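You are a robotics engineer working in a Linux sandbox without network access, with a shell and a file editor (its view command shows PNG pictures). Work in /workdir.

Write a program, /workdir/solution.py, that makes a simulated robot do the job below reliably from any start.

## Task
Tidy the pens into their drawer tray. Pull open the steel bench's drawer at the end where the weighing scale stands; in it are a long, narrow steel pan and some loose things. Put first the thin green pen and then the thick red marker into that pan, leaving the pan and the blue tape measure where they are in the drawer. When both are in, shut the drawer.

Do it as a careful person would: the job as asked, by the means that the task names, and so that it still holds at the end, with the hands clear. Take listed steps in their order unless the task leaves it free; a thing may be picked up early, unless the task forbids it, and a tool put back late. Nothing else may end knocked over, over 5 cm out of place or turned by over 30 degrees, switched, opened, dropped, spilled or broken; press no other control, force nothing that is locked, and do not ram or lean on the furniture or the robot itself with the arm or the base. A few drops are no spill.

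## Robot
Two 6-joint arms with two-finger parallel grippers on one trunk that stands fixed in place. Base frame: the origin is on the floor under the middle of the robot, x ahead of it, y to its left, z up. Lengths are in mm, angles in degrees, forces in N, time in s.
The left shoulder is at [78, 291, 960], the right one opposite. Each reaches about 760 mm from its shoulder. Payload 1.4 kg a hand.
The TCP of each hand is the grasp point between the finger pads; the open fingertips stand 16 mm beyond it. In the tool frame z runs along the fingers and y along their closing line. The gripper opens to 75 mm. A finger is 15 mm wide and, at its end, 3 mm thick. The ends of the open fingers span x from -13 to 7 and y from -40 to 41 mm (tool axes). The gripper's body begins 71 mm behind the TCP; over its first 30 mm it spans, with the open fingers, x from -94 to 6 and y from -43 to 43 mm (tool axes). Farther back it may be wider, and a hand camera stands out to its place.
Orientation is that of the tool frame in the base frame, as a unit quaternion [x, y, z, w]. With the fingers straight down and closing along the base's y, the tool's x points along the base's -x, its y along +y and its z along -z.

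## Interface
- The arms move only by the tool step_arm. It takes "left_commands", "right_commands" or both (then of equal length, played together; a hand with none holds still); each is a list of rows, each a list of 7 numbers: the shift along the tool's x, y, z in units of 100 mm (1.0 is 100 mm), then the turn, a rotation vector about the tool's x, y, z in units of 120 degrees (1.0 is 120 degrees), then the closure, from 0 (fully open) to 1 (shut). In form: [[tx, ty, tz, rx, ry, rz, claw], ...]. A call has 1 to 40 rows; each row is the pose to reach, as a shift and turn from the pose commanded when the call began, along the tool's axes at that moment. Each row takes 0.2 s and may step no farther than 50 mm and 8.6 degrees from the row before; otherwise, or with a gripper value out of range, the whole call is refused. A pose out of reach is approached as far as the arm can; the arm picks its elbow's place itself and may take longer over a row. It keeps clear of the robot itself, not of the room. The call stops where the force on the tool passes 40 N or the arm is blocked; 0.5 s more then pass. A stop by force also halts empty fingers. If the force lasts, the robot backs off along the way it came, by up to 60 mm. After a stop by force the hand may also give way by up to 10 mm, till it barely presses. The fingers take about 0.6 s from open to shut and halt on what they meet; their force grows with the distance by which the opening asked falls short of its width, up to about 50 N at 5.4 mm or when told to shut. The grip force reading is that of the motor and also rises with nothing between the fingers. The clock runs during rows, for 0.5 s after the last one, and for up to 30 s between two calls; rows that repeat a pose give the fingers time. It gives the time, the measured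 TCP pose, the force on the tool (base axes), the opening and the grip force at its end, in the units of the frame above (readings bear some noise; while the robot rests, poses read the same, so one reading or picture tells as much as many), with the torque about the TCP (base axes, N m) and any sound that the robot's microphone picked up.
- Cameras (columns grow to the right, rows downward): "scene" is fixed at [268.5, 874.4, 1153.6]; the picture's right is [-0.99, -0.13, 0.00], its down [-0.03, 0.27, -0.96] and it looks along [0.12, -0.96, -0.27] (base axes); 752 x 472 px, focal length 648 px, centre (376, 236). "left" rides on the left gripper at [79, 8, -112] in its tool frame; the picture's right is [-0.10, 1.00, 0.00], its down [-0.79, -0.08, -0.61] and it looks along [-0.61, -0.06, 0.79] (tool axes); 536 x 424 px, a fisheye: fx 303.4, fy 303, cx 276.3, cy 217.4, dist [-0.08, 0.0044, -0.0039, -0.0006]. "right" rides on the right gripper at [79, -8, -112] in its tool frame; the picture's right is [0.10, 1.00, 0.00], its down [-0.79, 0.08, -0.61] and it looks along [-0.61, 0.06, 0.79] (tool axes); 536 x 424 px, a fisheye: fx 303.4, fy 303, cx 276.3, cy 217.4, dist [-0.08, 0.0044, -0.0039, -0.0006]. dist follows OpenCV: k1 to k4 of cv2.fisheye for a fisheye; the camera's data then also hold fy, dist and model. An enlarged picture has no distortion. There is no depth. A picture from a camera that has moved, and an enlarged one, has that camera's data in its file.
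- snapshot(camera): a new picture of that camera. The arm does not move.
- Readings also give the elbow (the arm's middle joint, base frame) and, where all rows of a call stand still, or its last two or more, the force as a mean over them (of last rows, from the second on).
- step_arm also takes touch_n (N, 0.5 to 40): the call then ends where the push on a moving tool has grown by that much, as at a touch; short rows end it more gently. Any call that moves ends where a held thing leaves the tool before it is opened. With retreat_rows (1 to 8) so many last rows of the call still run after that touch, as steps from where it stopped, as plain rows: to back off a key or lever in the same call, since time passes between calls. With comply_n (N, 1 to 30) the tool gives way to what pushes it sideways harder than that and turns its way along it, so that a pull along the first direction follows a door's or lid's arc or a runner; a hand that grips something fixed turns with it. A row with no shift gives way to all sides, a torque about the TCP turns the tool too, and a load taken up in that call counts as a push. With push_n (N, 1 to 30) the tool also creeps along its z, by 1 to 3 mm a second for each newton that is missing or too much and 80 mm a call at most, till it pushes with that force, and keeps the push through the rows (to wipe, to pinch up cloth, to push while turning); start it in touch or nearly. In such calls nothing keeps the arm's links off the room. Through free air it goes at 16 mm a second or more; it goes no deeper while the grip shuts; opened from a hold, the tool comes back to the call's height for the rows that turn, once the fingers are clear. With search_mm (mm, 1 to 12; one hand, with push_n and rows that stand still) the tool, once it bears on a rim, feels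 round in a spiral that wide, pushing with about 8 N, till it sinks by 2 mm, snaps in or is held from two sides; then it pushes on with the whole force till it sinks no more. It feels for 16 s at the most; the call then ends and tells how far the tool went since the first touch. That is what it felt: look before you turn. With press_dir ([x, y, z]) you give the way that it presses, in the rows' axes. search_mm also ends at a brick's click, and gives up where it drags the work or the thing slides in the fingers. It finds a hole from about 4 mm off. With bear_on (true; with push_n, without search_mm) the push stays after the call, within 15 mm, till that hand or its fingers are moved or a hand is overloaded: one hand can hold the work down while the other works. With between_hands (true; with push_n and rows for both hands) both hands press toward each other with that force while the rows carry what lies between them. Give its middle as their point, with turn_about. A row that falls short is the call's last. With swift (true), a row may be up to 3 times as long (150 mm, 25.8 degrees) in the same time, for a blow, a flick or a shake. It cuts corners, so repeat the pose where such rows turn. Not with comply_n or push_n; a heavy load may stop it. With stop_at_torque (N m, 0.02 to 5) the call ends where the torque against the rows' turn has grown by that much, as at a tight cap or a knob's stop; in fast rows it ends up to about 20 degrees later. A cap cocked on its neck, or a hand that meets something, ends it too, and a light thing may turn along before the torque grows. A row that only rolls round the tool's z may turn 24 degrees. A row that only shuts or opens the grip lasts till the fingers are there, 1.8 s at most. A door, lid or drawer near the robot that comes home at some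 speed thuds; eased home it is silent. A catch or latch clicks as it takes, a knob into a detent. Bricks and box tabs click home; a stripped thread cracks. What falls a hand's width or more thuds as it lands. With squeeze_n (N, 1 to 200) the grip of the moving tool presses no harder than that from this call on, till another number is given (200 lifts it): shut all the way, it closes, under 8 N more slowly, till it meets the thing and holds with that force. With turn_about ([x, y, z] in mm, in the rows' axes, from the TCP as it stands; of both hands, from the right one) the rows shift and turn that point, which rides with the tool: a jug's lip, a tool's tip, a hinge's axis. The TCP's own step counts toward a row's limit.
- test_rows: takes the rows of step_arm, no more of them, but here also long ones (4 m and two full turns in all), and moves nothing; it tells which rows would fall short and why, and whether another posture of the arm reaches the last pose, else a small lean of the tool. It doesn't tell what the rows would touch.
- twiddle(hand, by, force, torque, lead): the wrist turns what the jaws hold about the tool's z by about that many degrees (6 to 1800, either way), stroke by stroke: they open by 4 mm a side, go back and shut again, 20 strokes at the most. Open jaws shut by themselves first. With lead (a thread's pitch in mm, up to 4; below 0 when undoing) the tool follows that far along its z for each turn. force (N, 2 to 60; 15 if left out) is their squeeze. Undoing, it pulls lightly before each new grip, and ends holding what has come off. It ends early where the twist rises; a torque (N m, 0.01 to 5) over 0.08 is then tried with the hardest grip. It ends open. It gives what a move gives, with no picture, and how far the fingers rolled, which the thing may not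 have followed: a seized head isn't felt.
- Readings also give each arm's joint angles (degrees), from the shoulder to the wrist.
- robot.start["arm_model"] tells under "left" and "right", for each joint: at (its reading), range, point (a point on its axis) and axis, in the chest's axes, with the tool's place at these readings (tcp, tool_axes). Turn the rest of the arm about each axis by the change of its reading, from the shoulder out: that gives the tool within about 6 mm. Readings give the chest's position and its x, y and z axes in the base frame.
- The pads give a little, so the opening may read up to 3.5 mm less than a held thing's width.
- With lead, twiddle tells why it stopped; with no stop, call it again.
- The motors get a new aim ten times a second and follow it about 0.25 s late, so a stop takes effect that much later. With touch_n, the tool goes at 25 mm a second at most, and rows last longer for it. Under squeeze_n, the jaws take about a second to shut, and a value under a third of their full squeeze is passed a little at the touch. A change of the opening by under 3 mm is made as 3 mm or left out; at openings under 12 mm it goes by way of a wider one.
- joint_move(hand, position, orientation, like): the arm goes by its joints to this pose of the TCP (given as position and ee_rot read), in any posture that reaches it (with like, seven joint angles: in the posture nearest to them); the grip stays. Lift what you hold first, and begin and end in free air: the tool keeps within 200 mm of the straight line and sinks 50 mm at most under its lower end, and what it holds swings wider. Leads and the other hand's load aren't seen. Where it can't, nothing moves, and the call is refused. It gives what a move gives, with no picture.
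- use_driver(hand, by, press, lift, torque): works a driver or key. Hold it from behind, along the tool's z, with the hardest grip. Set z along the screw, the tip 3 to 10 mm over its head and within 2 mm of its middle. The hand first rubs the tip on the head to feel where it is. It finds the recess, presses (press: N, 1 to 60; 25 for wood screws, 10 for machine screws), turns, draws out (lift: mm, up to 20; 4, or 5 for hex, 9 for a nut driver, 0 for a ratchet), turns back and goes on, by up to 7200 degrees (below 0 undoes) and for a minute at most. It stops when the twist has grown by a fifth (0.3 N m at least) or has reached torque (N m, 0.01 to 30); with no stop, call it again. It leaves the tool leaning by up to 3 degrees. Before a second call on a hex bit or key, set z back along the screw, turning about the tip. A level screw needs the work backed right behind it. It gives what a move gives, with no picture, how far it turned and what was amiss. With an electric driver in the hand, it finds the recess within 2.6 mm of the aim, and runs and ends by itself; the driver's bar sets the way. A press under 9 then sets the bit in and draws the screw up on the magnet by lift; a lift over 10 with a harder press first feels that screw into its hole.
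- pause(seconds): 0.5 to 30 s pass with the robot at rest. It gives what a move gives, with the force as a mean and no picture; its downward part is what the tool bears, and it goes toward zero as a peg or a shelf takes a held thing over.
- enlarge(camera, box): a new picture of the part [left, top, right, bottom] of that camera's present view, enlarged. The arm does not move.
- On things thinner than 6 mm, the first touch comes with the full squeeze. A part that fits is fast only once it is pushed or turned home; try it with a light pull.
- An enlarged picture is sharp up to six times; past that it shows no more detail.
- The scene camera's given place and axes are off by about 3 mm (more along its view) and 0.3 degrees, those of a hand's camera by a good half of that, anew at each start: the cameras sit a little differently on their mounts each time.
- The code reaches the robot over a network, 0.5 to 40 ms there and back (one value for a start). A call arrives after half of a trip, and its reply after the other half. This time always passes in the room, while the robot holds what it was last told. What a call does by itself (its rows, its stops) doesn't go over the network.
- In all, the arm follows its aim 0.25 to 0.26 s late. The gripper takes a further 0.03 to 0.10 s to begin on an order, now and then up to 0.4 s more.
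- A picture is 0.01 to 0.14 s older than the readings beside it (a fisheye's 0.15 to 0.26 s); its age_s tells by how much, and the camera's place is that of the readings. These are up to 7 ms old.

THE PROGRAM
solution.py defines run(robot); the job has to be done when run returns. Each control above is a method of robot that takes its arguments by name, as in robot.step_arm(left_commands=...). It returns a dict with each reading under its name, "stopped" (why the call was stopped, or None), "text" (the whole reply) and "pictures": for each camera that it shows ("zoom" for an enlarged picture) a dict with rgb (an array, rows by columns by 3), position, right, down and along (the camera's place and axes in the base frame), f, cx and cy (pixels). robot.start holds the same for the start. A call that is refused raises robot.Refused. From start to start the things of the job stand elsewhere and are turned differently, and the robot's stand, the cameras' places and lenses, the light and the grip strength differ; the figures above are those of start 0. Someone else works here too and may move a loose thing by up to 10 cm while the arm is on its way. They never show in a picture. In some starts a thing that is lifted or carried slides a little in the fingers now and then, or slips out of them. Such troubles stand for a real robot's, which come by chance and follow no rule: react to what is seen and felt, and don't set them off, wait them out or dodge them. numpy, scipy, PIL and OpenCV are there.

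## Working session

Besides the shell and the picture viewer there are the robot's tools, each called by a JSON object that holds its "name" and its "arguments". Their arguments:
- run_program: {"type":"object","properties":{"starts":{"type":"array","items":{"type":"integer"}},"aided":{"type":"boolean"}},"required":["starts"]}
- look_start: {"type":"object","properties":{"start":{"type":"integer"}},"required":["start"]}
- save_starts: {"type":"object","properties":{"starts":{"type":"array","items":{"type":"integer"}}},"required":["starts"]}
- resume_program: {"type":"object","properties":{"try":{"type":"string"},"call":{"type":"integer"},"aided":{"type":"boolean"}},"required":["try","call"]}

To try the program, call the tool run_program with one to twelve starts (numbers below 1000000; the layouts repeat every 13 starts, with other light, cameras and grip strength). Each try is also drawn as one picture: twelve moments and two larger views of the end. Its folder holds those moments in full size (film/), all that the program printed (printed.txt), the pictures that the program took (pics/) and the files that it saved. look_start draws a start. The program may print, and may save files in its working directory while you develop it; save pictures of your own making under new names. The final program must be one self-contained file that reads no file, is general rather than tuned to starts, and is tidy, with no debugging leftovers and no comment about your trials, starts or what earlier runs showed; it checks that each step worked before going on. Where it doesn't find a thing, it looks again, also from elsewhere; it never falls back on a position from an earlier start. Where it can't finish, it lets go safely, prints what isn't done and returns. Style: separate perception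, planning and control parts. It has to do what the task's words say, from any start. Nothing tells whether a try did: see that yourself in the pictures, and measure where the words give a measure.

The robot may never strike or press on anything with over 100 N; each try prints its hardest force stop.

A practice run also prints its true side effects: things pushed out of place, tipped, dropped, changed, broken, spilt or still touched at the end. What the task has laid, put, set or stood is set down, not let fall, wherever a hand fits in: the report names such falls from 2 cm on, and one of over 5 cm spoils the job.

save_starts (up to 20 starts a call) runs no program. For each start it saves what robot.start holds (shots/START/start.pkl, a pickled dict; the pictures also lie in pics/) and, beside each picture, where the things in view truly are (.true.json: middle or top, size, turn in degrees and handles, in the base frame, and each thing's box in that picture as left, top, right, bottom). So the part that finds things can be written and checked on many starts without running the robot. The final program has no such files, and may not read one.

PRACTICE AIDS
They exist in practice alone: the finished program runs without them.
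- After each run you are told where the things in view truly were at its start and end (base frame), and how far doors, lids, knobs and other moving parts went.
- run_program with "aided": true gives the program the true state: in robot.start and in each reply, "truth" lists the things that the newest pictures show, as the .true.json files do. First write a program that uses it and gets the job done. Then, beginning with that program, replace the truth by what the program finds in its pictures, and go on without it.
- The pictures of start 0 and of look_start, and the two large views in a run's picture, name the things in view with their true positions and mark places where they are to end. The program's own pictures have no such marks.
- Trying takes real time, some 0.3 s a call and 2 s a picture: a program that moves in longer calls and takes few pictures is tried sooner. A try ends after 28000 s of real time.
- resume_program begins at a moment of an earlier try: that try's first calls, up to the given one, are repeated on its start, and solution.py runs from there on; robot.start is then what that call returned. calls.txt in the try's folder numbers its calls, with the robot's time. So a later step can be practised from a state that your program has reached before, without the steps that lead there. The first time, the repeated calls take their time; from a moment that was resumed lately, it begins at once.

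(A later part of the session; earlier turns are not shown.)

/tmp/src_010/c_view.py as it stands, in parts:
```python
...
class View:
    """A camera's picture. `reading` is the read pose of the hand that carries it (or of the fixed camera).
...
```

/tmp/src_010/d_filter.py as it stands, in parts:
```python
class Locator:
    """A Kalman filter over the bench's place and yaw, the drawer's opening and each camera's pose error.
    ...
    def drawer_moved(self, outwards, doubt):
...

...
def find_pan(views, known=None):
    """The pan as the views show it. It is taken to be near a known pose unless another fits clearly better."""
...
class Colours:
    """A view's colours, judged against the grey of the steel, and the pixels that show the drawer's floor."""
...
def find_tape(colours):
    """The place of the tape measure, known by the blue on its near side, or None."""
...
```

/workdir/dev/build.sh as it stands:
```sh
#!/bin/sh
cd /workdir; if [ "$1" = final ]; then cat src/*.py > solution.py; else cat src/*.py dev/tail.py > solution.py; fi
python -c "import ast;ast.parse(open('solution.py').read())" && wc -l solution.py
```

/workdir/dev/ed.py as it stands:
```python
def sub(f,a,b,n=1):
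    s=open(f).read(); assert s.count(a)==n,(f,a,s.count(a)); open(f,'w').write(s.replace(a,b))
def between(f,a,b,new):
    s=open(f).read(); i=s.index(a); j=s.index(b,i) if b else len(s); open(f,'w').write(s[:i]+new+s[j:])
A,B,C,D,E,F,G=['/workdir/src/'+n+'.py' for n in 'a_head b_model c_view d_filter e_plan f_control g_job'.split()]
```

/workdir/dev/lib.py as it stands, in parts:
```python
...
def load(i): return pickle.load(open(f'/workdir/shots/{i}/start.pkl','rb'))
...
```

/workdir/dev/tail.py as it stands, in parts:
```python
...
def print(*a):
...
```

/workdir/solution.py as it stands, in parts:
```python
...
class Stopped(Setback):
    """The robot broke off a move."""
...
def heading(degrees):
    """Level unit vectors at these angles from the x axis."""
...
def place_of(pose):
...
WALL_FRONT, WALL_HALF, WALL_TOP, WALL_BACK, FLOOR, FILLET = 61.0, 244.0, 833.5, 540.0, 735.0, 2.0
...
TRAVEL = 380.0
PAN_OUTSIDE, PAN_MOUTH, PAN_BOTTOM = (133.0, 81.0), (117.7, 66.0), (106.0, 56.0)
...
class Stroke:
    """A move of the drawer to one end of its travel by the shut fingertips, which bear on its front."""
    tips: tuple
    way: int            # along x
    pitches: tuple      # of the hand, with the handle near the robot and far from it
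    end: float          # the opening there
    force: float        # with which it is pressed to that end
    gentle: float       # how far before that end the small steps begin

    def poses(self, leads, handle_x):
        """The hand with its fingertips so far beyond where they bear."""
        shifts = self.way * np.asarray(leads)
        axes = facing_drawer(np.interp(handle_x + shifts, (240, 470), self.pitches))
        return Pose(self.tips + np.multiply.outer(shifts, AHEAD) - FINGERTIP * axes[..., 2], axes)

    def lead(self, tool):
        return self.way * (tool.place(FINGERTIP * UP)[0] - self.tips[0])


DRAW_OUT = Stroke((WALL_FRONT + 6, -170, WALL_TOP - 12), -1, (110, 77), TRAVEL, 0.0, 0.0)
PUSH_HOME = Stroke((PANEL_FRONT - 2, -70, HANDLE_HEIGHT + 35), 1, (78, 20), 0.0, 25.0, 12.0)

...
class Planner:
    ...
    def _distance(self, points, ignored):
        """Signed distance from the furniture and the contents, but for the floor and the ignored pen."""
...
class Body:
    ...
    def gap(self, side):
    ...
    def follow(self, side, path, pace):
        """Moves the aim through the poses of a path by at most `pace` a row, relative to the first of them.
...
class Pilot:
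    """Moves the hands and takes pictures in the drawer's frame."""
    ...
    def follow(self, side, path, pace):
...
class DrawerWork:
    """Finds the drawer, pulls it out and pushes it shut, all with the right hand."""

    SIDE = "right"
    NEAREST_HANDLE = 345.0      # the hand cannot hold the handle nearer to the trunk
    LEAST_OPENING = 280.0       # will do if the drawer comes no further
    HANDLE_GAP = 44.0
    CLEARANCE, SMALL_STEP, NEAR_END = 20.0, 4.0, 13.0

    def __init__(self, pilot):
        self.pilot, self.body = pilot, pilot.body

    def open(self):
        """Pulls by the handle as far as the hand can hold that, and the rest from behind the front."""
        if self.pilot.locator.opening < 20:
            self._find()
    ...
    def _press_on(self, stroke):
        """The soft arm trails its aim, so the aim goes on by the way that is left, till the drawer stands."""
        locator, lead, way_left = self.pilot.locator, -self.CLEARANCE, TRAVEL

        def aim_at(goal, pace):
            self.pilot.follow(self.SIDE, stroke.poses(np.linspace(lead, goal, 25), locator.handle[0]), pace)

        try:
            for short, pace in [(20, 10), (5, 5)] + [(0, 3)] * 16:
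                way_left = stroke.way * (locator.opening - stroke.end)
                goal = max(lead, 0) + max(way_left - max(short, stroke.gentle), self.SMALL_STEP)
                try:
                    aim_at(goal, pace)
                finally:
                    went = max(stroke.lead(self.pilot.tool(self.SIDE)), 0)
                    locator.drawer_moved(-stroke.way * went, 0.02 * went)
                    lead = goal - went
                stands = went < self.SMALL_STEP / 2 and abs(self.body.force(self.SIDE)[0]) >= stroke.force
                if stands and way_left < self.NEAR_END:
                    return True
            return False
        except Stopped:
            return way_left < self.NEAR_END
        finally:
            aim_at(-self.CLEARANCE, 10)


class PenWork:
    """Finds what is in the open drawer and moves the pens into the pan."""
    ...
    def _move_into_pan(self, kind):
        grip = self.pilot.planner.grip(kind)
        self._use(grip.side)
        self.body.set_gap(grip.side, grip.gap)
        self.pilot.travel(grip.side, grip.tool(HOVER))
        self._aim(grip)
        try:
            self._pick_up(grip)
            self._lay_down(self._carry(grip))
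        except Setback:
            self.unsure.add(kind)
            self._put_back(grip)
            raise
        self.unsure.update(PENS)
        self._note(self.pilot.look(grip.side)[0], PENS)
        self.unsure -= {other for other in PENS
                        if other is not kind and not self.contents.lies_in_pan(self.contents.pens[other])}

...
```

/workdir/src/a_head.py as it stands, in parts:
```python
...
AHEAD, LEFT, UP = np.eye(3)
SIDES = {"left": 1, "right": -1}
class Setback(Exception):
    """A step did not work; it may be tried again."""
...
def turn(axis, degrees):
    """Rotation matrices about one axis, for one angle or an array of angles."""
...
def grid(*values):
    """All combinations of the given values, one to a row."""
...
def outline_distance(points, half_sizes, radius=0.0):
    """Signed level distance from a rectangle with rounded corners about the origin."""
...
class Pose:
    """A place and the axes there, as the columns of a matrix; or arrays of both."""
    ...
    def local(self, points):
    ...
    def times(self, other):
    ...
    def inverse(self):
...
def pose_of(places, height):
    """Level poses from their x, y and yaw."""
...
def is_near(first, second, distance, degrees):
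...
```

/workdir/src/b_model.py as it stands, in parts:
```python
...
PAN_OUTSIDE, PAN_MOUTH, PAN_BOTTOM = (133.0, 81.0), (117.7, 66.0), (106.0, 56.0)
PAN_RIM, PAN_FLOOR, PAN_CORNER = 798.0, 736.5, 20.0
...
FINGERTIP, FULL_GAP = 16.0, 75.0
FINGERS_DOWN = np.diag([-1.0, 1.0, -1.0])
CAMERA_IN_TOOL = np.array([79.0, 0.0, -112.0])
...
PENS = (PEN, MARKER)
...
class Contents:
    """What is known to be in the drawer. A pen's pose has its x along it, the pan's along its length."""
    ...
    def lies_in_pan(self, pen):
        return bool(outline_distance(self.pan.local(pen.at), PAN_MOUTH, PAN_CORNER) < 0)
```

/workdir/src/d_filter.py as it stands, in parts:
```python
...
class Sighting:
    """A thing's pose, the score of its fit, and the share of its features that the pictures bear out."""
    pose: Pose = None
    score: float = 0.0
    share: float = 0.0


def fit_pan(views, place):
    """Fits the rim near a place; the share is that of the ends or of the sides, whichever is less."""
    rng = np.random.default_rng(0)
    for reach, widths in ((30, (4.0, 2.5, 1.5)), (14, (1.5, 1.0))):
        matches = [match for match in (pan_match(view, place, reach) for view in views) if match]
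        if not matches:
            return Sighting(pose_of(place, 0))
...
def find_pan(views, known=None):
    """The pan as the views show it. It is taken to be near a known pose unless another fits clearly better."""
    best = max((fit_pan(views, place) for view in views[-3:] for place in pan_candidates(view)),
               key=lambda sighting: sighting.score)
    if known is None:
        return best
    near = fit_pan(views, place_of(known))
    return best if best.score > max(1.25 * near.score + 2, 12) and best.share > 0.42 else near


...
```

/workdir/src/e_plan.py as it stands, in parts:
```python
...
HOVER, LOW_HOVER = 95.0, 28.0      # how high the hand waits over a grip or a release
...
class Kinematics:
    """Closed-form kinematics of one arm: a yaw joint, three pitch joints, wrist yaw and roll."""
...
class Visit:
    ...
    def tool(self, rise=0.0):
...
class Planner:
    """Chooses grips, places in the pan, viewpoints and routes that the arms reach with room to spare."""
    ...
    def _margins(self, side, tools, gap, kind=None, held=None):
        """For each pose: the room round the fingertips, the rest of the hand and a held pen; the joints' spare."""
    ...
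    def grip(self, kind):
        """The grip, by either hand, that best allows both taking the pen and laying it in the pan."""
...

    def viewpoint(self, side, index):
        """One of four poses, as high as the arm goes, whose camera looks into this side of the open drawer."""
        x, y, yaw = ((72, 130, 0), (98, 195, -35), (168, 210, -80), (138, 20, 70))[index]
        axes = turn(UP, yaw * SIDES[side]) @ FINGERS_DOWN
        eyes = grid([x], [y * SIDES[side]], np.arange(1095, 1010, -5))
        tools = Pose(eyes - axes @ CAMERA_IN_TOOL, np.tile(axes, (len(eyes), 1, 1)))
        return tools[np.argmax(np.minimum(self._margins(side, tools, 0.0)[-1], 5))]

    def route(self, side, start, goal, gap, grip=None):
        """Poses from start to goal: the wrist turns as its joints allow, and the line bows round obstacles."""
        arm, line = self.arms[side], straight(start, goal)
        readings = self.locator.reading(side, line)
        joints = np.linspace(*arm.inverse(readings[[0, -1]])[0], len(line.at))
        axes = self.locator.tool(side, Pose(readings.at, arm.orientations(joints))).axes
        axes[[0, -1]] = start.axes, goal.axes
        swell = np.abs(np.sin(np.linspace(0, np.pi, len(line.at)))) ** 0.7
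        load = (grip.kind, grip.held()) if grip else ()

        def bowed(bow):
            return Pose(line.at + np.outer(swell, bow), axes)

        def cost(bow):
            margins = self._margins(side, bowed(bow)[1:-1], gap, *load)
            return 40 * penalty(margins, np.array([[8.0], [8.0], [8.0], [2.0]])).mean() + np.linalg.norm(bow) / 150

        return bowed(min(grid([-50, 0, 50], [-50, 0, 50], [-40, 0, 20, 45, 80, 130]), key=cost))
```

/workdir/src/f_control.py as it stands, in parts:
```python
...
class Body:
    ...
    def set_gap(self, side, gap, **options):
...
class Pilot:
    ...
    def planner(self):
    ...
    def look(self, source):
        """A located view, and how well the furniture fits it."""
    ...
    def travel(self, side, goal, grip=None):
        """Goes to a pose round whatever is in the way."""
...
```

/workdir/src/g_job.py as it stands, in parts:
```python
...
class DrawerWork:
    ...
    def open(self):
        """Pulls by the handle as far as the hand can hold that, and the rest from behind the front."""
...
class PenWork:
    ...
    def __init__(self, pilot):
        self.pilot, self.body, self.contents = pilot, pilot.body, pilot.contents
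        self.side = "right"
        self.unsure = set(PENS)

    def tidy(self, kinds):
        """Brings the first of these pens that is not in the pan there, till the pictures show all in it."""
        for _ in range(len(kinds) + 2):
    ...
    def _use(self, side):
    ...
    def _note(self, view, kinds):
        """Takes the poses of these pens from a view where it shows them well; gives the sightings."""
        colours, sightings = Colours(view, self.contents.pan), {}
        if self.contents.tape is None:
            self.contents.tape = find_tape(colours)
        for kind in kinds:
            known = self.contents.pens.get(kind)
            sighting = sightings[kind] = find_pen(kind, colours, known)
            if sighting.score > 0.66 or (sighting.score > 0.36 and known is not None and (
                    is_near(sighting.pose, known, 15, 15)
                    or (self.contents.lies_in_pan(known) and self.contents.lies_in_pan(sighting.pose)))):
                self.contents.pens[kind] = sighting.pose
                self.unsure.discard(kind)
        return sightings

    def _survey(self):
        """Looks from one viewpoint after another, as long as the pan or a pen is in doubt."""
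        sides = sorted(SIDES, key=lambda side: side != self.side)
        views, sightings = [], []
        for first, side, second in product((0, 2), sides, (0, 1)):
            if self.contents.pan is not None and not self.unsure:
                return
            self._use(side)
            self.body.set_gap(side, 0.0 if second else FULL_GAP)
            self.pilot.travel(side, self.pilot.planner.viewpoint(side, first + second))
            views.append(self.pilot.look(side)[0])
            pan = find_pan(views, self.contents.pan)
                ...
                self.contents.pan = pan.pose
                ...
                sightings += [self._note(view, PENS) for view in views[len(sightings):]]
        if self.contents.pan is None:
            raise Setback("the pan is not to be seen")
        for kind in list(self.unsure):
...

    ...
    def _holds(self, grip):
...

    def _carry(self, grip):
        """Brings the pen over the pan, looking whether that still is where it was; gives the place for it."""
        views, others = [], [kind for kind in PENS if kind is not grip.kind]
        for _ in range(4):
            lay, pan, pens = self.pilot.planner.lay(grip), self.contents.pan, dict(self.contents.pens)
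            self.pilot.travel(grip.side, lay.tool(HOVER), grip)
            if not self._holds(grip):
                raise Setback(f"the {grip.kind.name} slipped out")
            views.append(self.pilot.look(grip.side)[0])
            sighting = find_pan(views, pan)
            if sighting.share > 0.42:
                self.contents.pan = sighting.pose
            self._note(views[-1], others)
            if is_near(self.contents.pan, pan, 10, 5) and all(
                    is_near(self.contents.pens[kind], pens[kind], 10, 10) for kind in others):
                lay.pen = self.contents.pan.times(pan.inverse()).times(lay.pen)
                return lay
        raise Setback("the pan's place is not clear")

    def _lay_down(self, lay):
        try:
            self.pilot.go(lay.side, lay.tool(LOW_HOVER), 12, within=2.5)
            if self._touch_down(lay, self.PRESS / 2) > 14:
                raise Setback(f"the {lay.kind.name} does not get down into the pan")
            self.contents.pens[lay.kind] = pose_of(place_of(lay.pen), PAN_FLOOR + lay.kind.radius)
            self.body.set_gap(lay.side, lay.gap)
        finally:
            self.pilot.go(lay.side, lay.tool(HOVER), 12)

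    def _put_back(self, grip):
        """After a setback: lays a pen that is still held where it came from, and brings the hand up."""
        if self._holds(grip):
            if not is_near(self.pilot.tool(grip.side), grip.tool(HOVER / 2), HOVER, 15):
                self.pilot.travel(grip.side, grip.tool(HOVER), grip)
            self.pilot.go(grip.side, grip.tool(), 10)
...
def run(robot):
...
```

```bash
cd /workdir && cat > dev/t25.py <<'E'
exec(open('/workdir/dev/common.py').read())
from multiprocessing import Pool
def job(run):
    L=pickle.load(open(run+'/log.pkl','rb')); out=[]; T=None
    for n,o in L:
        tr={t['name']:t for t in o.get('truth') or []}
        if 'tape measure' in tr and 'tool drawer' in tr: T=np.array(tr['tape measure']['centre'])-tr['tool drawer']['handles'][0]
    for l in pickle.load(open(run+'/looks.pkl','rb')):
        if l['opening']<370: continue
        v=View(l['source'],L[l['call']][1]['pictures'][l['source']],Pose(*l['reading']),l['gap']); v.tool=Pose(*l['tool']); v.opening=l['opening']
        t=find_tape(Colours(v,None if l['pan'] is None else pose_of(l['pan'],0)))
        if t is not None: out.append('%s%d:%s'%('O' if v.tool.at[2]>900 and v.tool.at[0]>120 else 'c',l['call'],(t-T)[:2].round().astype(int).tolist() if T is not None else t.round()))
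    return run[-8:]+' '+str(None if T is None else T[:2].round())+' '+' '.join(out)
if __name__=='__main__':
    with Pool(2) as p: print('\n'.join(p.map(job,sorted(glob.glob('/workdir/runs/01[12]_*')))))
E
python dev/t25.py | cut -c1-200
```

```text
_start27 [364. -80.] c34:[3, 15] O37:[7, 5] O40:[1, -10] c44:[-10, -4] c46:[-13, 3] c54:[-3, -8] c60:[-2, -7] c73:[-2, 11] c79:[1, 15] c82:[18, 10]
_start28 [412. -80.] O36:[10, 7] O39:[7, -6] O55:[12, 6] c68:[0, 10] c74:[1, 12] c86:[1, 20] c94:[2, 19] c97:[29, 10]
_start29 [430. -80.] O36:[2, 9] O39:[8, -5] c51:[-4, 13] c57:[-7, 18] c60:[-22, -10] c80:[14, 14]
_start30 [ 384. -107.] c34:[-4, 6] O37:[-3, 1] O40:[-4, -2] c44:[1, 2] c61:[-14, 13] c70:[-6, -5] c78:[-6, -5] c95:[-3, -6] c102:[-8, -11] c106:[-4, 2]
_start31 [363. -80.] c34:[-5, 4] O37:[-1, 3] O40:[-6, -9] c48:[-6, -6] c50:[-6, -3] c56:[-2, 8] c62:[-3, 6] c74:[-3, 9] c80:[-26, -4] c83:[-2, 3]
_start32 [411. -80.] O37:[9, 5] O40:[3, -11] c63:[-8, 13] c65:[-29, 28] c72:[9, 5] c81:[21, 7]
_start33 [ 384. -106.] c34:[10, 14] O37:[13, 4] O40:[11, 0] c48:[-15, 3] c50:[-43, 30] c57:[26, 4] c63:[31, 19] c74:[23, 9] c84:[32, 4]
_start34 [ 384. -104.] c33:[-20, -3] O36:[-4, 2] O39:[-3, 3] c53:[-5, -5] c59:[-4, -5] c74:[7, 30] c80:[-25, 1] c83:[-3, 3]
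_start35 [419. -80.] O38:[10, 6] O41:[6, -7] c58:[32, 24] c76:[36, 9] c79:[24, 8]
_start36 [ 384. -102.] c36:[-3, 6] O39:[-3, 3] O42:[-4, 0] c45:[-7, -4] c47:[-14, 2] c55:[-2, -6] c62:[-2, -4] c77:[-5, -5] c83:[-10, -11] c87:[-3, 2]
_start37 [420. -80.] c35:[-28, -4] O38:[-2, 2] O41:[-5, -15] c56:[-8, -4] c62:[-9, -3] c76:[-5, -3] c82:[-6, -2] c86:[13, 6]
_start38 [420. -80.] O37:[0, 3] O40:[-7, -9] c44:[-19, 24] c60:[-22, 23] c69:[-2, -1] c76:[-2, 0] c90:[-1, -2] c96:[-5, 0] c100:[-5, 3]
start101 [ 383. -102.] c37:[-4, 6] O40:[-1, 3] O43:[-4, -1] c46:[-7, -4] c48:[-14, 3] c55:[-2, -4] c61:[-1, -4] c75:[-4, -6] c82:[-17, -16] c86:[-3, 3]
start102 [420. -80.] c34:[-22, 5] O37:[-1, 2] O40:[-5, -12] c44:[-18, 16] c53:[-5, -7] c59:[-5, -7] c73:[-3, -4] c79:[-3, -3] c83:[12, 6]
start103 [420. -80.] O36:[-3, 3] O39:[-7, -9] c54:[-8, -2] c60:[-9, -1] c74:[-7, -2] c80:[-7, -1] c84:[-6, 4]
start104 [ 384. -100.] c33:[-24, -6] O36:[-3, 4] O39:[-6, -4] c57:[-1, -6] c64:[-1, -5] c77:[-2, -5] c82:[-3, -4] c86:[-5, 3]
start105 [364. -80.] c34:[4, 17] O37:[4, 5] O40:[2, -8] c50:[-9, -6] c52:[-14, 6] c59:[-3, -7] c65:[1, -10] c77:[-2, 15] c83:[4, 27] c86:[17, 9]
start106 [412. -80.] O37:[12, 7] O40:[6, -8] c59:[0, 13] c65:[1, 17] c76:[2, 15] c83:[2, 23] c86:[28, 11]
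start107 [430. -80.] O36:[1, 8] O39:[9, -2] c53:[5, 13] c61:[-10, 22] c64:[-31, -10] c85:[15, 14]
start108 [ 384. -107.] c34:[-7, 6] O37:[-3, 2] O40:[-4, -4] c44:[-2, 13] c47:[7, -5] c49:[-18, 33] c55:[-8, -4] c61:[-7, -5] c77:[-4, -6] c83:[-15, -12] c87:[-4, 2]
start109 [363. -80.] c36:[-4, 8] O39:[-1, 3] O42:[-6, -9] c50:[-7, -5] c52:[-5, -5] c59:[-13, 15] c65:[-29, 2] c77:[-3, 7] c83:[-3, 8] c86:[-2, 4]
start110 [411. -80.] O38:[10, 3] O41:[42, -10] c44:[-33, 27] c84:[21, 8]
start111 [ 384. -106.] c33:[11, 15] O36:[12, 4] O39:[10, -1] c47:[-11, 1] c49:[-38, 27] c59:[20, 5] c61:[20, 6] c68:[23, 16] c91:[29, 7]
start112 [ 384. -104.] c35:[-22, 3] O38:[-2, 3] O41:[-3, 3] c46:[-6, -14] c48:[-4, -16] c55:[-6, -3] c62:[-7, -2] c78:[-1, -3] c85:[-4, -2] c89:[-3, 3]
```

```bash
cd /workdir && python - <<'E'
exec(open('dev/ed.py').read())
sub(B,'''        return bool(outline_distance(self.pan.local(pen.at), PAN_MOUTH, PAN_CORNER) < 0)
''','''        return bool(outline_distance(self.pan.local(pen.at), PAN_MOUTH, PAN_CORNER) < 0)

    def pan_is_at(self, pan):
        """Notes the pan's pose; what lies in it has gone along."""
        for kind, pen in self.pens.items():
            if self.lies_in_pan(pen):
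                self.pens[kind] = pan.times(self.pan.inverse()).times(pen)
        self.pan = pan
''')
between(E,"    def viewpoint(self, side, index):","    def route",'''    def viewpoint(self, side, index):
        """One of four poses whose camera looks into this side of the drawer: high and, if it can be, upright."""
        x, y, yaw = ((72, 130, 0), (98, 195, -35), (168, 210, -80), (138, 20, 70))[index]
        tilts, heights = grid([0, 6, 12], np.arange(1095, 1010, -5)).T
        axes = turn(UP, yaw * SIDES[side]) @ turn(LEFT, -tilts) @ FINGERS_DOWN
        eyes = np.array([x, y * SIDES[side], 0]) + np.outer(heights, UP) - np.outer(4 * tilts, AHEAD)
        tools = Pose(eyes - axes @ CAMERA_IN_TOOL, axes)
        return tools[np.argmax(np.minimum(self._margins(side, tools, 0.0)[-1], 5))]

''')
sub(D,'''    share: float = 0.0


def fit_pan''','''    share: float = 0.0


def fixes_pan(sighting):
    """Whether both the sides and an end of the rim are borne out."""
    return sighting.score > 11 and sighting.share > 0.42


def fit_pan''')
sub(D,"return best if best.score > max(1.25 * near.score + 2, 12) and best.share > 0.42 else near","return best if fixes_pan(best) and best.score > 1.25 * near.score + 2 else near")
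sub(G,'''        self.unsure = set(PENS)

''','''        self.unsure = set(PENS)
        self.unlocated = set(SIDES)     # hands whose true pose no wide view has told yet

''')
sub(G,'''        if self.contents.tape is None:
            self.contents.tape = find_tape(colours)
''','''        tape = find_tape(colours)
        if tape is not None and (self.contents.tape is None or np.linalg.norm(tape - self.contents.tape) > 55):
            self.contents.tape = tape
''')
between(G,"    def _survey(self):","        if self.contents.pan is None:\n            raise",'''    def _overview(self, side, index, grip=None):
        self.pilot.travel(side, self.pilot.planner.viewpoint(side, index), grip)
        view, fit = self.pilot.look(side)
        if fit.share > 0.6:
            self.unlocated.discard(side)
        return view

    def _survey(self):
        """Looks from one viewpoint after another, as long as the pan, a pen or a hand's pose is in doubt."""
        sides = sorted(SIDES, key=lambda side: side != self.side)
        views, sightings = [], []
        for first, side, second in product((0, 2), sides, (0, 1)):
            if self.contents.pan is not None and not self.unsure and side not in self.unlocated:
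                continue
            self._use(side)
            self.body.set_gap(side, 0.0 if second else FULL_GAP)
            views.append(self._overview(side, first + second))
            pan = find_pan(views, self.contents.pan)
            if len(views) > 1 and pan.score > 24 and fixes_pan(pan):
                self.contents.pan_is_at(pan.pose)
            if self.contents.pan is not None:
                sightings += [self._note(view, PENS) for view in views[len(sightings):]]
''')
between(G,"    def _carry(self, grip):","    def _lay_down",'''    def _carry(self, grip):
        """Brings the pen over the pan, looking whether that still is where it was; gives the place for it."""
        others, sought = [kind for kind in PENS if kind is not grip.kind], False
        for _ in range(4):
            lay, pan, pens = self.pilot.planner.lay(grip), self.contents.pan, dict(self.contents.pens)
            self.pilot.travel(grip.side, lay.tool(HOVER), grip)
            if not self._holds(grip):
                raise Setback(f"the {grip.kind.name} slipped out")
            view = self.pilot.look(grip.side)[0]
            sighting = find_pan([view], pan)
            if fixes_pan(sighting):
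                self.contents.pan_is_at(sighting.pose)
            elif not (sought or sighting.score > 11 and is_near(sighting.pose, pan, 15, 4)):
                self._seek_pan(grip)
                sought = True
                continue
            self._note(view, others)
            if is_near(self.contents.pan, pan, 10, 5) and all(
                    is_near(self.contents.pens[kind], pens[kind], 10, 10) for kind in others):
                lay.pen = self.contents.pan.times(pan.inverse()).times(lay.pen)
                return lay
        raise Setback("the pan's place is not clear")

    def _seek_pan(self, grip):
        views = []
        for index in range(4):
            views.append(self._overview(grip.side, index, grip))
            sighting = find_pan(views)
            if sighting.score > 24 and fixes_pan(sighting):
                self.contents.pan_is_at(sighting.pose)
                return
        raise Setback("the pan is not to be seen")

''')
E
cat > dev/t26.py <<'E'
exec(open('/workdir/dev/common.py').read())
st=pickle.load(open('/workdir/shots/0/start.pkl','rb')); arms={s:Kinematics(st,s) for s in SIDES}
for H in product((576,626,676,726),(50,0,-50,-100,-150)):
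    loc=Locator(arms,H); loc.drawer_moved(380,0); P=Planner(arms,loc,Contents()); o=[]
    for s in SIDES:
        for i in range(4):
            t=P.viewpoint(s,i); m=P._margins(s,t[None],75.)[:,0]; o.append('%4.0f/%2.0f/%3.0f/%3.0f'%(t.at[2],np.degrees(np.arccos(-t.axes[2,2])),m[-1],m[:2].min()))
    print(H,'  '.join(o))
E
python dev/t26.py
```

```text
(576, 50)  983/ 0/  9/138   983/ 0/  9/132   983/ 0/  8/136   983/ 0/ 10/127   978/ 0/  6/135   973/ 0/  6/124   968/ 0/  5/125   983/ 0/  6/127
(576, 0)  983/ 0/  7/138   983/ 0/  7/132   983/ 0/  6/136   983/ 0/  9/127   983/ 0/  7/138   983/ 0/  7/132   983/ 0/  6/136   983/ 0/  9/127
(576, -50)  978/ 0/  6/135   973/ 0/  6/124   968/ 0/  5/125   983/ 0/  6/127   983/ 0/  9/138   983/ 0/  9/132   983/ 0/  8/136   983/ 0/ 10/127
(576, -100)  958/ 0/  6/120   953/ 0/  6/109   943/ 0/  5/107   968/ 0/  6/115   983/ 0/ 10/138   983/ 0/ 10/132   983/ 0/ 10/136   983/ 0/ 11/127
(576, -150)  933/ 0/  5/104   923/ 0/  6/ 90   947/ 6/  6/ 94   953/ 0/  3/103   983/ 0/ 10/138   983/ 0/ 10/132   983/ 0/ 10/136   983/ 0/ 11/127
(626, 50)  978/ 0/  6/135   973/ 0/  6/124   973/ 0/  5/129   983/ 0/  6/127   948/ 0/  6/113   943/ 0/  6/102   933/ 0/  6/101   963/ 0/  5/111
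(626, 0)  968/ 0/  5/127   963/ 0/  6/116   958/ 0/  5/117   978/ 0/  5/123   968/ 0/  5/127   963/ 0/  6/116   958/ 0/  5/117   978/ 0/  5/123
(626, -50)  948/ 0/  6/113   943/ 0/  6/102   933/ 0/  6/101   963/ 0/  5/111   978/ 0/  5/135   973/ 0/  6/124   973/ 0/  5/129   983/ 0/  6/127
(626, -100)  923/ 0/  6/ 99   918/ 0/  5/ 87   947/ 6/  6/ 94   938/ 0/  6/ 92   983/ 0/  6/138   983/ 0/  5/132   983/ 0/  5/136   983/ 0/  7/127
(626, -150)  932/ 6/  6/ 94   937/ 6/  5/ 88   957/12/  6/ 90   903/ 0/  6/ 72   983/ 0/  6/138   983/ 0/  6/132   983/ 0/  7/136   983/ 0/  8/127
(676, 50)  943/ 0/  6/110   938/ 0/  6/ 99   938/ 0/  5/104   958/ 0/  5/107   903/ 0/  6/ 91   957/ 6/  5/103   932/ 6/  6/ 83   923/ 0/  5/ 82
(676, 0)  928/ 0/  6/101   923/ 0/  5/ 90   913/ 0/  6/ 91   943/ 0/  6/ 96   928/ 0/  5/101   923/ 0/  5/ 90   913/ 0/  6/ 91   943/ 0/  6/ 96
(676, -50)  903/ 0/  6/ 91   957/ 6/  5/103   932/ 6/  6/ 83   923/ 0/  5/ 82   943/ 0/  6/110   938/ 0/  6/ 99   938/ 0/  5/104   958/ 0/  5/107
(676, -100)  927/ 6/  5/ 91   922/ 6/  6/ 78   947/12/  6/ 81   912/ 6/  3/ 60   953/ 0/  5/116   948/ 0/  6/106   948/ 0/  6/111   963/ 0/  6/111
(676, -150)  932/12/  5/ 84   932/12/  6/ 74   922/12/ -3/ 60   903/ 0/ -9/ 72   958/ 0/  5/120   953/ 0/  6/109   958/ 0/  6/117   968/ 0/  5/115
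(726, 50)  952/ 6/  5/107   942/ 6/  6/ 91   922/ 6/  6/ 77   908/ 0/  6/ 75   962/12/  6/107   962/12/  5/ 99   922/12/  5/ 60   922/12/  0/ 54
(726, 0)  932/ 6/  5/ 94   927/ 6/  5/ 81   952/12/  5/ 86   912/ 6/  6/ 60   932/ 6/  5/ 94   927/ 6/  5/ 81   952/12/  5/ 86   912/ 6/  6/ 60
(726, -50)  962/12/  6/107   962/12/  5/ 99   922/12/  5/ 60   922/12/  0/ 54   947/ 6/  6/104   942/ 6/  6/ 91   922/ 6/  6/ 77   908/ 0/  6/ 75
(726, -100)  922/12/  4/ 78   922/12/  3/ 67   922/12/ -7/ 60   912/ 6/-11/ 60   962/ 6/  5/115   952/ 6/  6/ 99   937/ 6/  6/ 87   918/ 0/  6/ 80
(726, -150)  922/12/-10/ 78   922/12/-10/ 67   922/12/-20/ 60   922/12/-18/ 54   908/ 0/  5/ 92   957/ 6/  6/103   908/ 0/  6/ 89   923/ 0/  6/ 82
```

```bash
cd /workdir && python - <<'E'
exec(open('dev/ed.py').read())
sub(G,"        self.unlocated = set(SIDES)     # hands whose true pose no wide view has told yet\n","        self.located = set()       # the hands whose true pose a wide view has told\n")
sub(G,"self.unlocated.discard(side)","self.located.add(side)")
sub(G,'''    def _survey(self):
        """Looks from one viewpoint after another, as long as the pan, a pen or a hand's pose is in doubt."""''','''    def _survey(self, needed_hand=None):
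        """Looks from one viewpoint after another, as long as the pan, a pen or that hand's pose is in doubt."""''')
sub(G,"not self.unsure and side not in self.unlocated:","not self.unsure and (side != needed_hand or side in self.located):")
sub(G,'''        grip = self.pilot.planner.grip(kind)
        self._use(grip.side)
''','''        grip = self.pilot.planner.grip(kind)
        if grip.side not in self.located:
            self._survey(grip.side)
            grip = self.pilot.planner.grip(kind)
        self._use(grip.side)
''')
E
cat > dev/tail_corrupt.py <<'E'

# ---- belief corruption: as if somebody had moved things ----
_rng = np.random.default_rng(int(abs(_pickle.dumps(1)[0])) + int(__import__('time').time() * 1000) % 100000)
_grip0, _done = Planner.grip, set()
def _off(low, high): return _rng.uniform(low, high) * heading(_rng.uniform(0, 360))
def _corrupt_grip(P, kind):
    C = P.contents
    if kind not in _done and _rng.random() < 0.7:
        for _ in range(200):
            place = place_of(C.pens[kind]) + _off(20, 100) + [0, 0, _rng.uniform(-40, 40)]; pen = pose_of(place, FLOOR + kind.radius)
            if P._distance(pen.place(np.outer(np.linspace(-70, 70, 15), AHEAD)), kind).min() > 18 and not C.lies_in_pan(pen) and place[0] < 300:
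                print('CORRUPT', kind.name, place_of(C.pens[kind]), '->', place); C.pens[kind] = pen; break
    _done.add(kind)
    return _grip0(P, kind)
Planner.grip = _corrupt_grip
_carry0, _carried = PenWork._carry, set()
def _corrupt_carry(w, grip):
    C = w.contents
    if grip.kind not in _carried and _rng.random() < 0.7:
        for _ in range(200):
            place = place_of(C.pan) + _off(25, 100) + [0, 0, _rng.uniform(-20, 20)]; pan = pose_of(place, 0); rim = pan.place(grid([-127, 127], [-75, 75], [0]))
            if rim[:, 0].min() > 61 and np.abs(rim[:, 1]).max() < 244 and place[0] < 290 and outline_distance(pan.local(C.tape), PAN_OUTSIDE, 20) > 35:
                print('CORRUPT pan', place_of(C.pan), '->', place); C.pan_is_at(pan); break
    _carried.add(grip.kind)
    return _carry0(w, grip)
PenWork._carry = _corrupt_carry
E
dev/build.sh && cat dev/tail_corrupt.py >> solution.py
```

```text
1791 solution.py
```

{"name": "run_program", "arguments": {"starts": [117,118,119,120,121,122,123,124], "aided": true}}

```text
start 117: the program ran to its end; ended at 292 s after 128 calls; force stops 0; side effects: none; picture: runs/013_start117/film.png
truly, at the start (base frame, mm): tool drawer middle [816.0, 0.0, 771.0], slid to 0.0 (shut 0.0, open 380.0)
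truly, at the end (base frame, mm): tool drawer middle [816.0, 0.0, 771.0], slid to -0.0 (shut 0.0, open 380.0); pen middle [807.0, -100.0, 744.0], turned -91.0 degrees; small steel pan middle [790.0, -100.0, 767.0], turned -90.0 degrees; marker pen middle [773.0, -85.0, 748.0], turned -92.0 degrees
truly, parts that move: tool drawer slides from 0 (shut) to 380 (open) mm: 0 at the start, 0 to 380 on the way, -0 at the end; bucket handle turns from 93 (shut) to -93 (open) degrees: 93 at the start, 93 to 93 on the way, 93 at the end
Setback: the green pen is not where it was
Setback: the red marker is not where it was
Done.

start 118: the program ran to its end; ended at 255 s after 118 calls; force stops 0; side effects: none; picture: runs/013_start118/film.png
truly, at the start (base frame, mm): tool drawer middle [816.0, -50.0, 771.0], slid to 0.0 (shut 0.0, open 380.0)
truly, at the end (base frame, mm): tool drawer middle [816.0, -50.0, 771.0], slid to -0.0 (shut 0.0, open 380.0); pen middle [847.0, -81.0, 744.0], turned -80.0 degrees; small steel pan middle [838.0, -111.0, 767.0], turned -72.0 degrees
truly, parts that move: tool drawer slides from 0 (shut) to 380 (open) mm: 0 at the start, 0 to 380 on the way, -0 at the end; bucket handle turns from 93 (shut) to -93 (open) degrees: 93 at the start, 93 to 93 on the way, 93 at the end
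Setback: the green pen is not where it was
Setback: the red marker is not where it was
Done.

start 119: the program ran to its end; ended at 210 s after 101 calls; force stops 0; side effects: none; picture: runs/013_start119/film.png
truly, at the start (base frame, mm): tool drawer middle [866.0, -50.0, 771.0], slid to 0.0 (shut 0.0, open 380.0)
truly, at the end (base frame, mm): tool drawer middle [866.0, -50.0, 771.0], slid to -0.0 (shut 0.0, open 380.0)
truly, parts that move: tool drawer slides from 0 (shut) to 380 (open) mm: 0 at the start, 0 to 380 on the way, -0 at the end; bucket handle turns from 93 (shut) to -93 (open) degrees: 93 at the start, 93 to 93 on the way, 93 at the end
Setback: the red marker is not where it was
Done.

start 120: the program ran to its end; ended at 232 s after 109 calls; force stops 0; side effects: none; picture: runs/013_start120/film.png
truly, at the start (base frame, mm): tool drawer middle [816.0, -50.0, 771.0], slid to 0.0 (shut 0.0, open 380.0)
truly, at the end (base frame, mm): tool drawer middle [816.0, -50.0, 771.0], slid to -0.0 (shut 0.0, open 380.0)
truly, parts that move: tool drawer slides from 0 (shut) to 380 (open) mm: 0 at the start, 0 to 380 on the way, -0 at the end; bucket handle turns from 93 (shut) to -93 (open) degrees: 93 at the start, 93 to 93 on the way, 93 at the end
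Setback: the green pen is not where it was
Setback: the red marker is not where it was
Done.

start 121: the program ran to its end; ended at 250 s after 113 calls; force stops 0; side effects: none; picture: runs/013_start121/film.png
truly, at the start (base frame, mm): tool drawer middle [866.0, -50.0, 771.0], slid to 0.0 (shut 0.0, open 380.0)
truly, at the end (base frame, mm): tool drawer middle [866.0, -50.0, 771.0], slid to -0.0 (shut 0.0, open 380.0); pen middle [868.0, -145.0, 743.0], turned 97.0 degrees; small steel pan middle [840.0, -157.0, 767.0], turned -90.0 degrees; marker pen middle [824.0, -160.0, 747.0], turned -78.0 degrees
truly, parts that move: tool drawer slides from 0 (shut) to 380 (open) mm: 0 at the start, 0 to 380 on the way, -0 at the end; bucket handle turns from 93 (shut) to -93 (open) degrees: 93 at the start, 93 to 93 on the way, 93 at the end
Setback: the red marker is not where it was
Done.

start 122: the program ran to its end; ended at 231 s after 108 calls; force stops 0; side effects: none; picture: runs/013_start122/film.png
truly, at the start (base frame, mm): tool drawer middle [816.0, -100.0, 771.0], slid to 0.0 (shut 0.0, open 380.0)
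truly, at the end (base frame, mm): tool drawer middle [816.0, -100.0, 771.0], slid to -0.0 (shut 0.0, open 380.0)
truly, parts that move: tool drawer slides from 0 (shut) to 380 (open) mm: 0 at the start, 0 to 380 on the way, -0 at the end; bucket handle turns from 93 (shut) to -93 (open) degrees: 93 at the start, 93 to 93 on the way, 93 at the end
Setback: the green pen is not where it was
Setback: the red marker is not where it was
Done.

start 123: the program ran to its end; ended at 262 s after 115 calls; force stops 0; side effects: none; picture: runs/013_start123/film.png
truly, at the start (base frame, mm): tool drawer middle [816.0, -50.0, 771.0], slid to 0.0 (shut 0.0, open 380.0)
truly, at the end (base frame, mm): tool drawer middle [816.0, -50.0, 771.0], slid to -0.0 (shut 0.0, open 380.0); pen middle [844.0, -162.0, 745.0], turned -176.0 degrees; small steel pan middle [845.0, -179.0, 767.0], turned 2.0 degrees; marker pen middle [844.0, -200.0, 747.0], turned -165.0 degrees
truly, parts that move: tool drawer slides from 0 (shut) to 380 (open) mm: 0 at the start, 0 to 380 on the way, -0 at the end; bucket handle turns from 93 (shut) to -93 (open) degrees: 93 at the start, 93 to 93 on the way, 93 at the end
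Setback: the green pen is not where it was
Setback: the red marker is not where it was
Done.

start 124: the program ran to its end; ended at 234 s after 107 calls; force stops 1, the hardest at 40 N; side effects: none; picture: runs/013_start124/film.png
truly, at the start (base frame, mm): tool drawer middle [866.0, -100.0, 771.0], slid to 0.0 (shut 0.0, open 380.0)
truly, at the end (base frame, mm): tool drawer middle [866.0, -100.0, 771.0], slid to 0.0 (shut 0.0, open 380.0); pen middle [895.0, -277.0, 745.0], turned -12.0 degrees; small steel pan middle [879.0, -255.0, 767.0], turned 179.0 degrees; marker pen middle [897.0, -241.0, 748.0], turned 159.0 degrees
truly, parts that move: tool drawer slides from 0 (shut) to 380 (open) mm: 0 at the start, 0 to 380 on the way, 0 at the end; bucket handle turns from 93 (shut) to -93 (open) degrees: 93 at the start, 93 to 93 on the way, 93 at the end
Setback: the red marker is not where it was
Done.
```

```bash
cd /workdir && python dev/chk.py 013 | grep -v "moved\|Setback" | cut -c1-160; for s in 117 121 123 124; do echo == $s; grep -A9 "CORRUPT pan" runs/013_start$s/detail.txt | grep -v " move \| gap \|marker 0\|pen 0" | sed 's/ yaw .* at \[/ at [/' | cut -c1-130; done; python dev/grips.py 013 | awk '{print $1,$2,$3,$5}' | tr '\n' ' '; python dev/grips.py 013 | grep -o "shut moved \[[^]]*\]" | cut -c12- | tr '\n' ' '; grep -B5 "   ! " runs/013_start124/detail.txt | cut -c1-150
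```

```text
013_start117 | pen [ 0. 17.] z744 yaw-1 mar [-15. -17.] z748 yaw-2 | min share 0.50 Done.
013_start118 | pen [-26.  18.] z744 yaw-8 mar [  2. -30.] z747 yaw-7 | min share 0.53 Done.
013_start119 | pen [10.  1.] z744 yaw-1 mar [-1. 31.] z747 yaw-1 | min share 0.65 Done.
013_start120 | pen [-2. 20.] z743 yaw0 mar [-23.   1.] z748 yaw4 | min share 0.41 Done.
013_start121 | pen [-12.  28.] z743 yaw7 mar [  3. -16.] z747 yaw12 | min share 0.50 Done.
013_start122 | pen [  3. -10.] z743 yaw1 mar [-11.  36.] z747 yaw-3 | min share 0.47 Done.
013_start123 | pen [-0. 17.] z745 yaw2 mar [ -2. -21.] z747 yaw13 | min share 0.42 Done.
013_start124 | pen [-16.  22.] z745 yaw-11 mar [-18. -14.] z748 yaw-20 | min share 0.66 Done.
== 117
CORRUPT pan [ 163.4 -100.4   90.1] -> [193.2 -13.6  70.2]
 58 look left sc 26 0.50 0.00 op 380.4 (true 380.0) at [198.2   3.4 851.4]
      pan 1 0.00 [194.1 -14.3  72.5] true [ 164. -100.  -90.]
 60 look left sc 69 0.66 0.28 op 379.9 (true 380.0) at [157.9 124.1 978.7]
      pan 17 0.48 [163.6 -99.9  89.8] true [ 164. -100.  -90.]
 62 look left sc 69 0.68 0.36 op 380.5 (true 380.0) at [164.1 150.3 988.1]
--
CORRUPT pan [163.4 -99.9  90.1] -> [209.7 -25.7  95.5]
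 98 look left sc 36 0.53 0.00 op 387.5 (true 380.0) at [199.7   4.1 864.4]
      pan 2 0.00 [211.6 -26.8  91.1] true [ 164. -100.  -90.]
100 look left sc 66 0.62 0.31 op 380.1 (true 380.0) at [154.9 129.4 979.4]
      pan 16 0.48 [ 164.7 -100.5   89.8] true [ 164. -100.  -90.]
102 look left sc 68 0.66 0.33 op 381.5 (true 380.0) at [162.4 152.1 985.4]
== 121
CORRUPT pan [ 163.8 -107.    90.1] -> [162.9 -66.   93.7]
 57 look left sc 34 0.53 0.00 op 380.2 (true 380.0) at [170.5  -8.2 855.3]
      pan 19 0.68 [ 164.3 -109.9   90.8] true [ 164. -107.  -90.]
 59 look left sc 61 0.80 0.00 op 380.7 (true 380.0) at [167.7 -50.7 861.6]
      pan 30 0.59 [ 164.2 -110.1   90.5] true [ 164. -107.  -90.]
--
CORRUPT pan [ 164.2 -110.1   90.5] -> [172.4 -38.1  79.6]
 84 look right sc 27 0.50 0.00 op 379.3 (true 380.0) at [148.  -63.8 848.2]
      pan 15 0.07 [162.5 -34.3  90.5] true [ 164. -107.  -90.]
 86 look right sc 58 0.59 0.12 op 380.0 (true 380.0) at [ 154.4 -126.8  947. ]
      pan 35 0.89 [ 163.5 -106.3   90.1] true [ 164. -107.  -90.]
== 123
CORRUPT pan [ 219.3 -129.1    2. ] -> [224.1 -56.3   5.2]
 64 look right sc 24 0.42 0.00 op 380.9 (true 380.0) at [201.9 -55.  854.8]
      pan 22 0.53 [ 207.7 -128.5    2. ] true [ 219. -129.    2.]
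 66 look right sc 50 0.74 0.00 op 381.1 (true 380.0) at [ 193.9 -135.   851.7]
      pan 24 0.00 [ 206.9 -129.     1.7] true [ 219. -129.    2.]
== 124
start117 pen l [8.7, start117 mar l [16.0, start118 pen l [8.3, start118 mar r [16.0, start119 pen r [8.8, start119 mar r [16.0, start120 pen r [8.6, start120 mar r [15.8, start121 pen l [8.8, start121 mar r [15.8, start122 pen r [8.9, start122 mar r [16.0, start123 pen r [8.8, start123 mar l [16.1, start124 pen r [8.6, start124 mar r [16.0, [-2.  1.  0. -1.] [-2. -1.  0. -1.] [ 0. -1.  0.  0.] [ 4.  0.  0. -1.] [-1. -1.  0. -1.] [2. 0. 0. 0.] [0. 0. 0. 1.] [0. 2. 0. 1.] [ 1. -3.  0.  0.] [ 4.  1.  0. -2.] [-1. -2.  0. -1.] [5. 1. 0. 1.] [3. 2. 0. 0.] [1. 0. 0. 0.] [0. 2. 0. 0.] [ 1.  0.  0. -1.]  97   move right t 217 to [387.2 -70.  830.5] miss [-22.7  -5.3 -31.2  -2.1   6.   -2.5] F [-17.8  -2.1   6.5] gap 0.0
 98   move right t 219 to [ 80.6 -70.  830.5] miss [-21.   -5.4 -30.6  -2.    5.8  -2.9] F [-17.   -1.3   5.9] gap 0.0
 99   move right t 221 to [ 51.7 -70.  830.5] miss [-20.7  -5.1 -30.7  -2.    5.8  -3. ] F [-18.9  -3.9   6. ] gap 0.0
100   move right t 222 to [ 51.3 -70.  830.5] miss [-20.6  -5.1 -30.5  -2.    5.8  -3. ] F [-19.   -3.7   5.9] gap 0.0
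101   move right t 223 to [ 51.2 -70.  830.5] miss [-23.   -5.  -30.8  -2.4   6.3  -3. ] F [-24.7  -4.3   7.8] gap 0.0
   ! 102 stopped in row 3 (right hand): the force on the tool passed its limit at 40 N (the readings are from after the stop); the commanded pose is n
```

```bash
cd /workdir && python - <<'E'
exec(open('dev/ed.py').read())
sub(E,'''    gentle: float       # how far before that end the small steps begin
''','''    gentle: float       # how far before that end the small steps begin
    step: float         # their length
''')
sub(E,"(110, 77), TRAVEL, 0.0, 0.0)","(110, 77), TRAVEL, 0.0, 0.0, 4.0)")
sub(E,"(78, 20), 0.0, 25.0, 12.0)","(78, 20), 0.0, 23.0, 11.0, 2.5)")
sub(G,"CLEARANCE, SMALL_STEP, NEAR_END = 20.0, 4.0, 13.0","CLEARANCE, NEAR_END = 20.0, 13.0")
sub(G,"max(short, stroke.gentle), self.SMALL_STEP)","max(short, stroke.gentle), stroke.step)")
sub(G,"went < self.SMALL_STEP / 2","went < stroke.step / 2")
sub(G,"[(0, 3)] * 16","[(0, 3)] * 20")
E
cat > dev/tail_drop.py <<'E'

# ---- practice only: lose the pen on the way, to test the recovery ----
_rng = np.random.default_rng(int(__import__('time').time() * 1000) % 100000)
_travel0, _dropped = Pilot.travel, set()
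def _dropping(p, side, goal, grip=None):
    if grip and grip.kind not in _dropped:
        _dropped.add(grip.kind)
        route = p.planner.route(side, p.tool(side), goal, p.body.gap(side), grip); k = int(_rng.integers(13, 25))
        p.follow(side, route[:k + 1], 20.0); print('DROP', grip.kind.name, k, route[k].at)
        p.body.set_gap(side, 30.0); p.body.set_gap(side, 0.0)
        raise Stopped('lost on purpose')
    return _travel0(p, side, goal, grip)
Pilot.travel = _dropping
E
dev/build.sh && cat dev/tail_drop.py >> solution.py
```

```text
1792 solution.py
```

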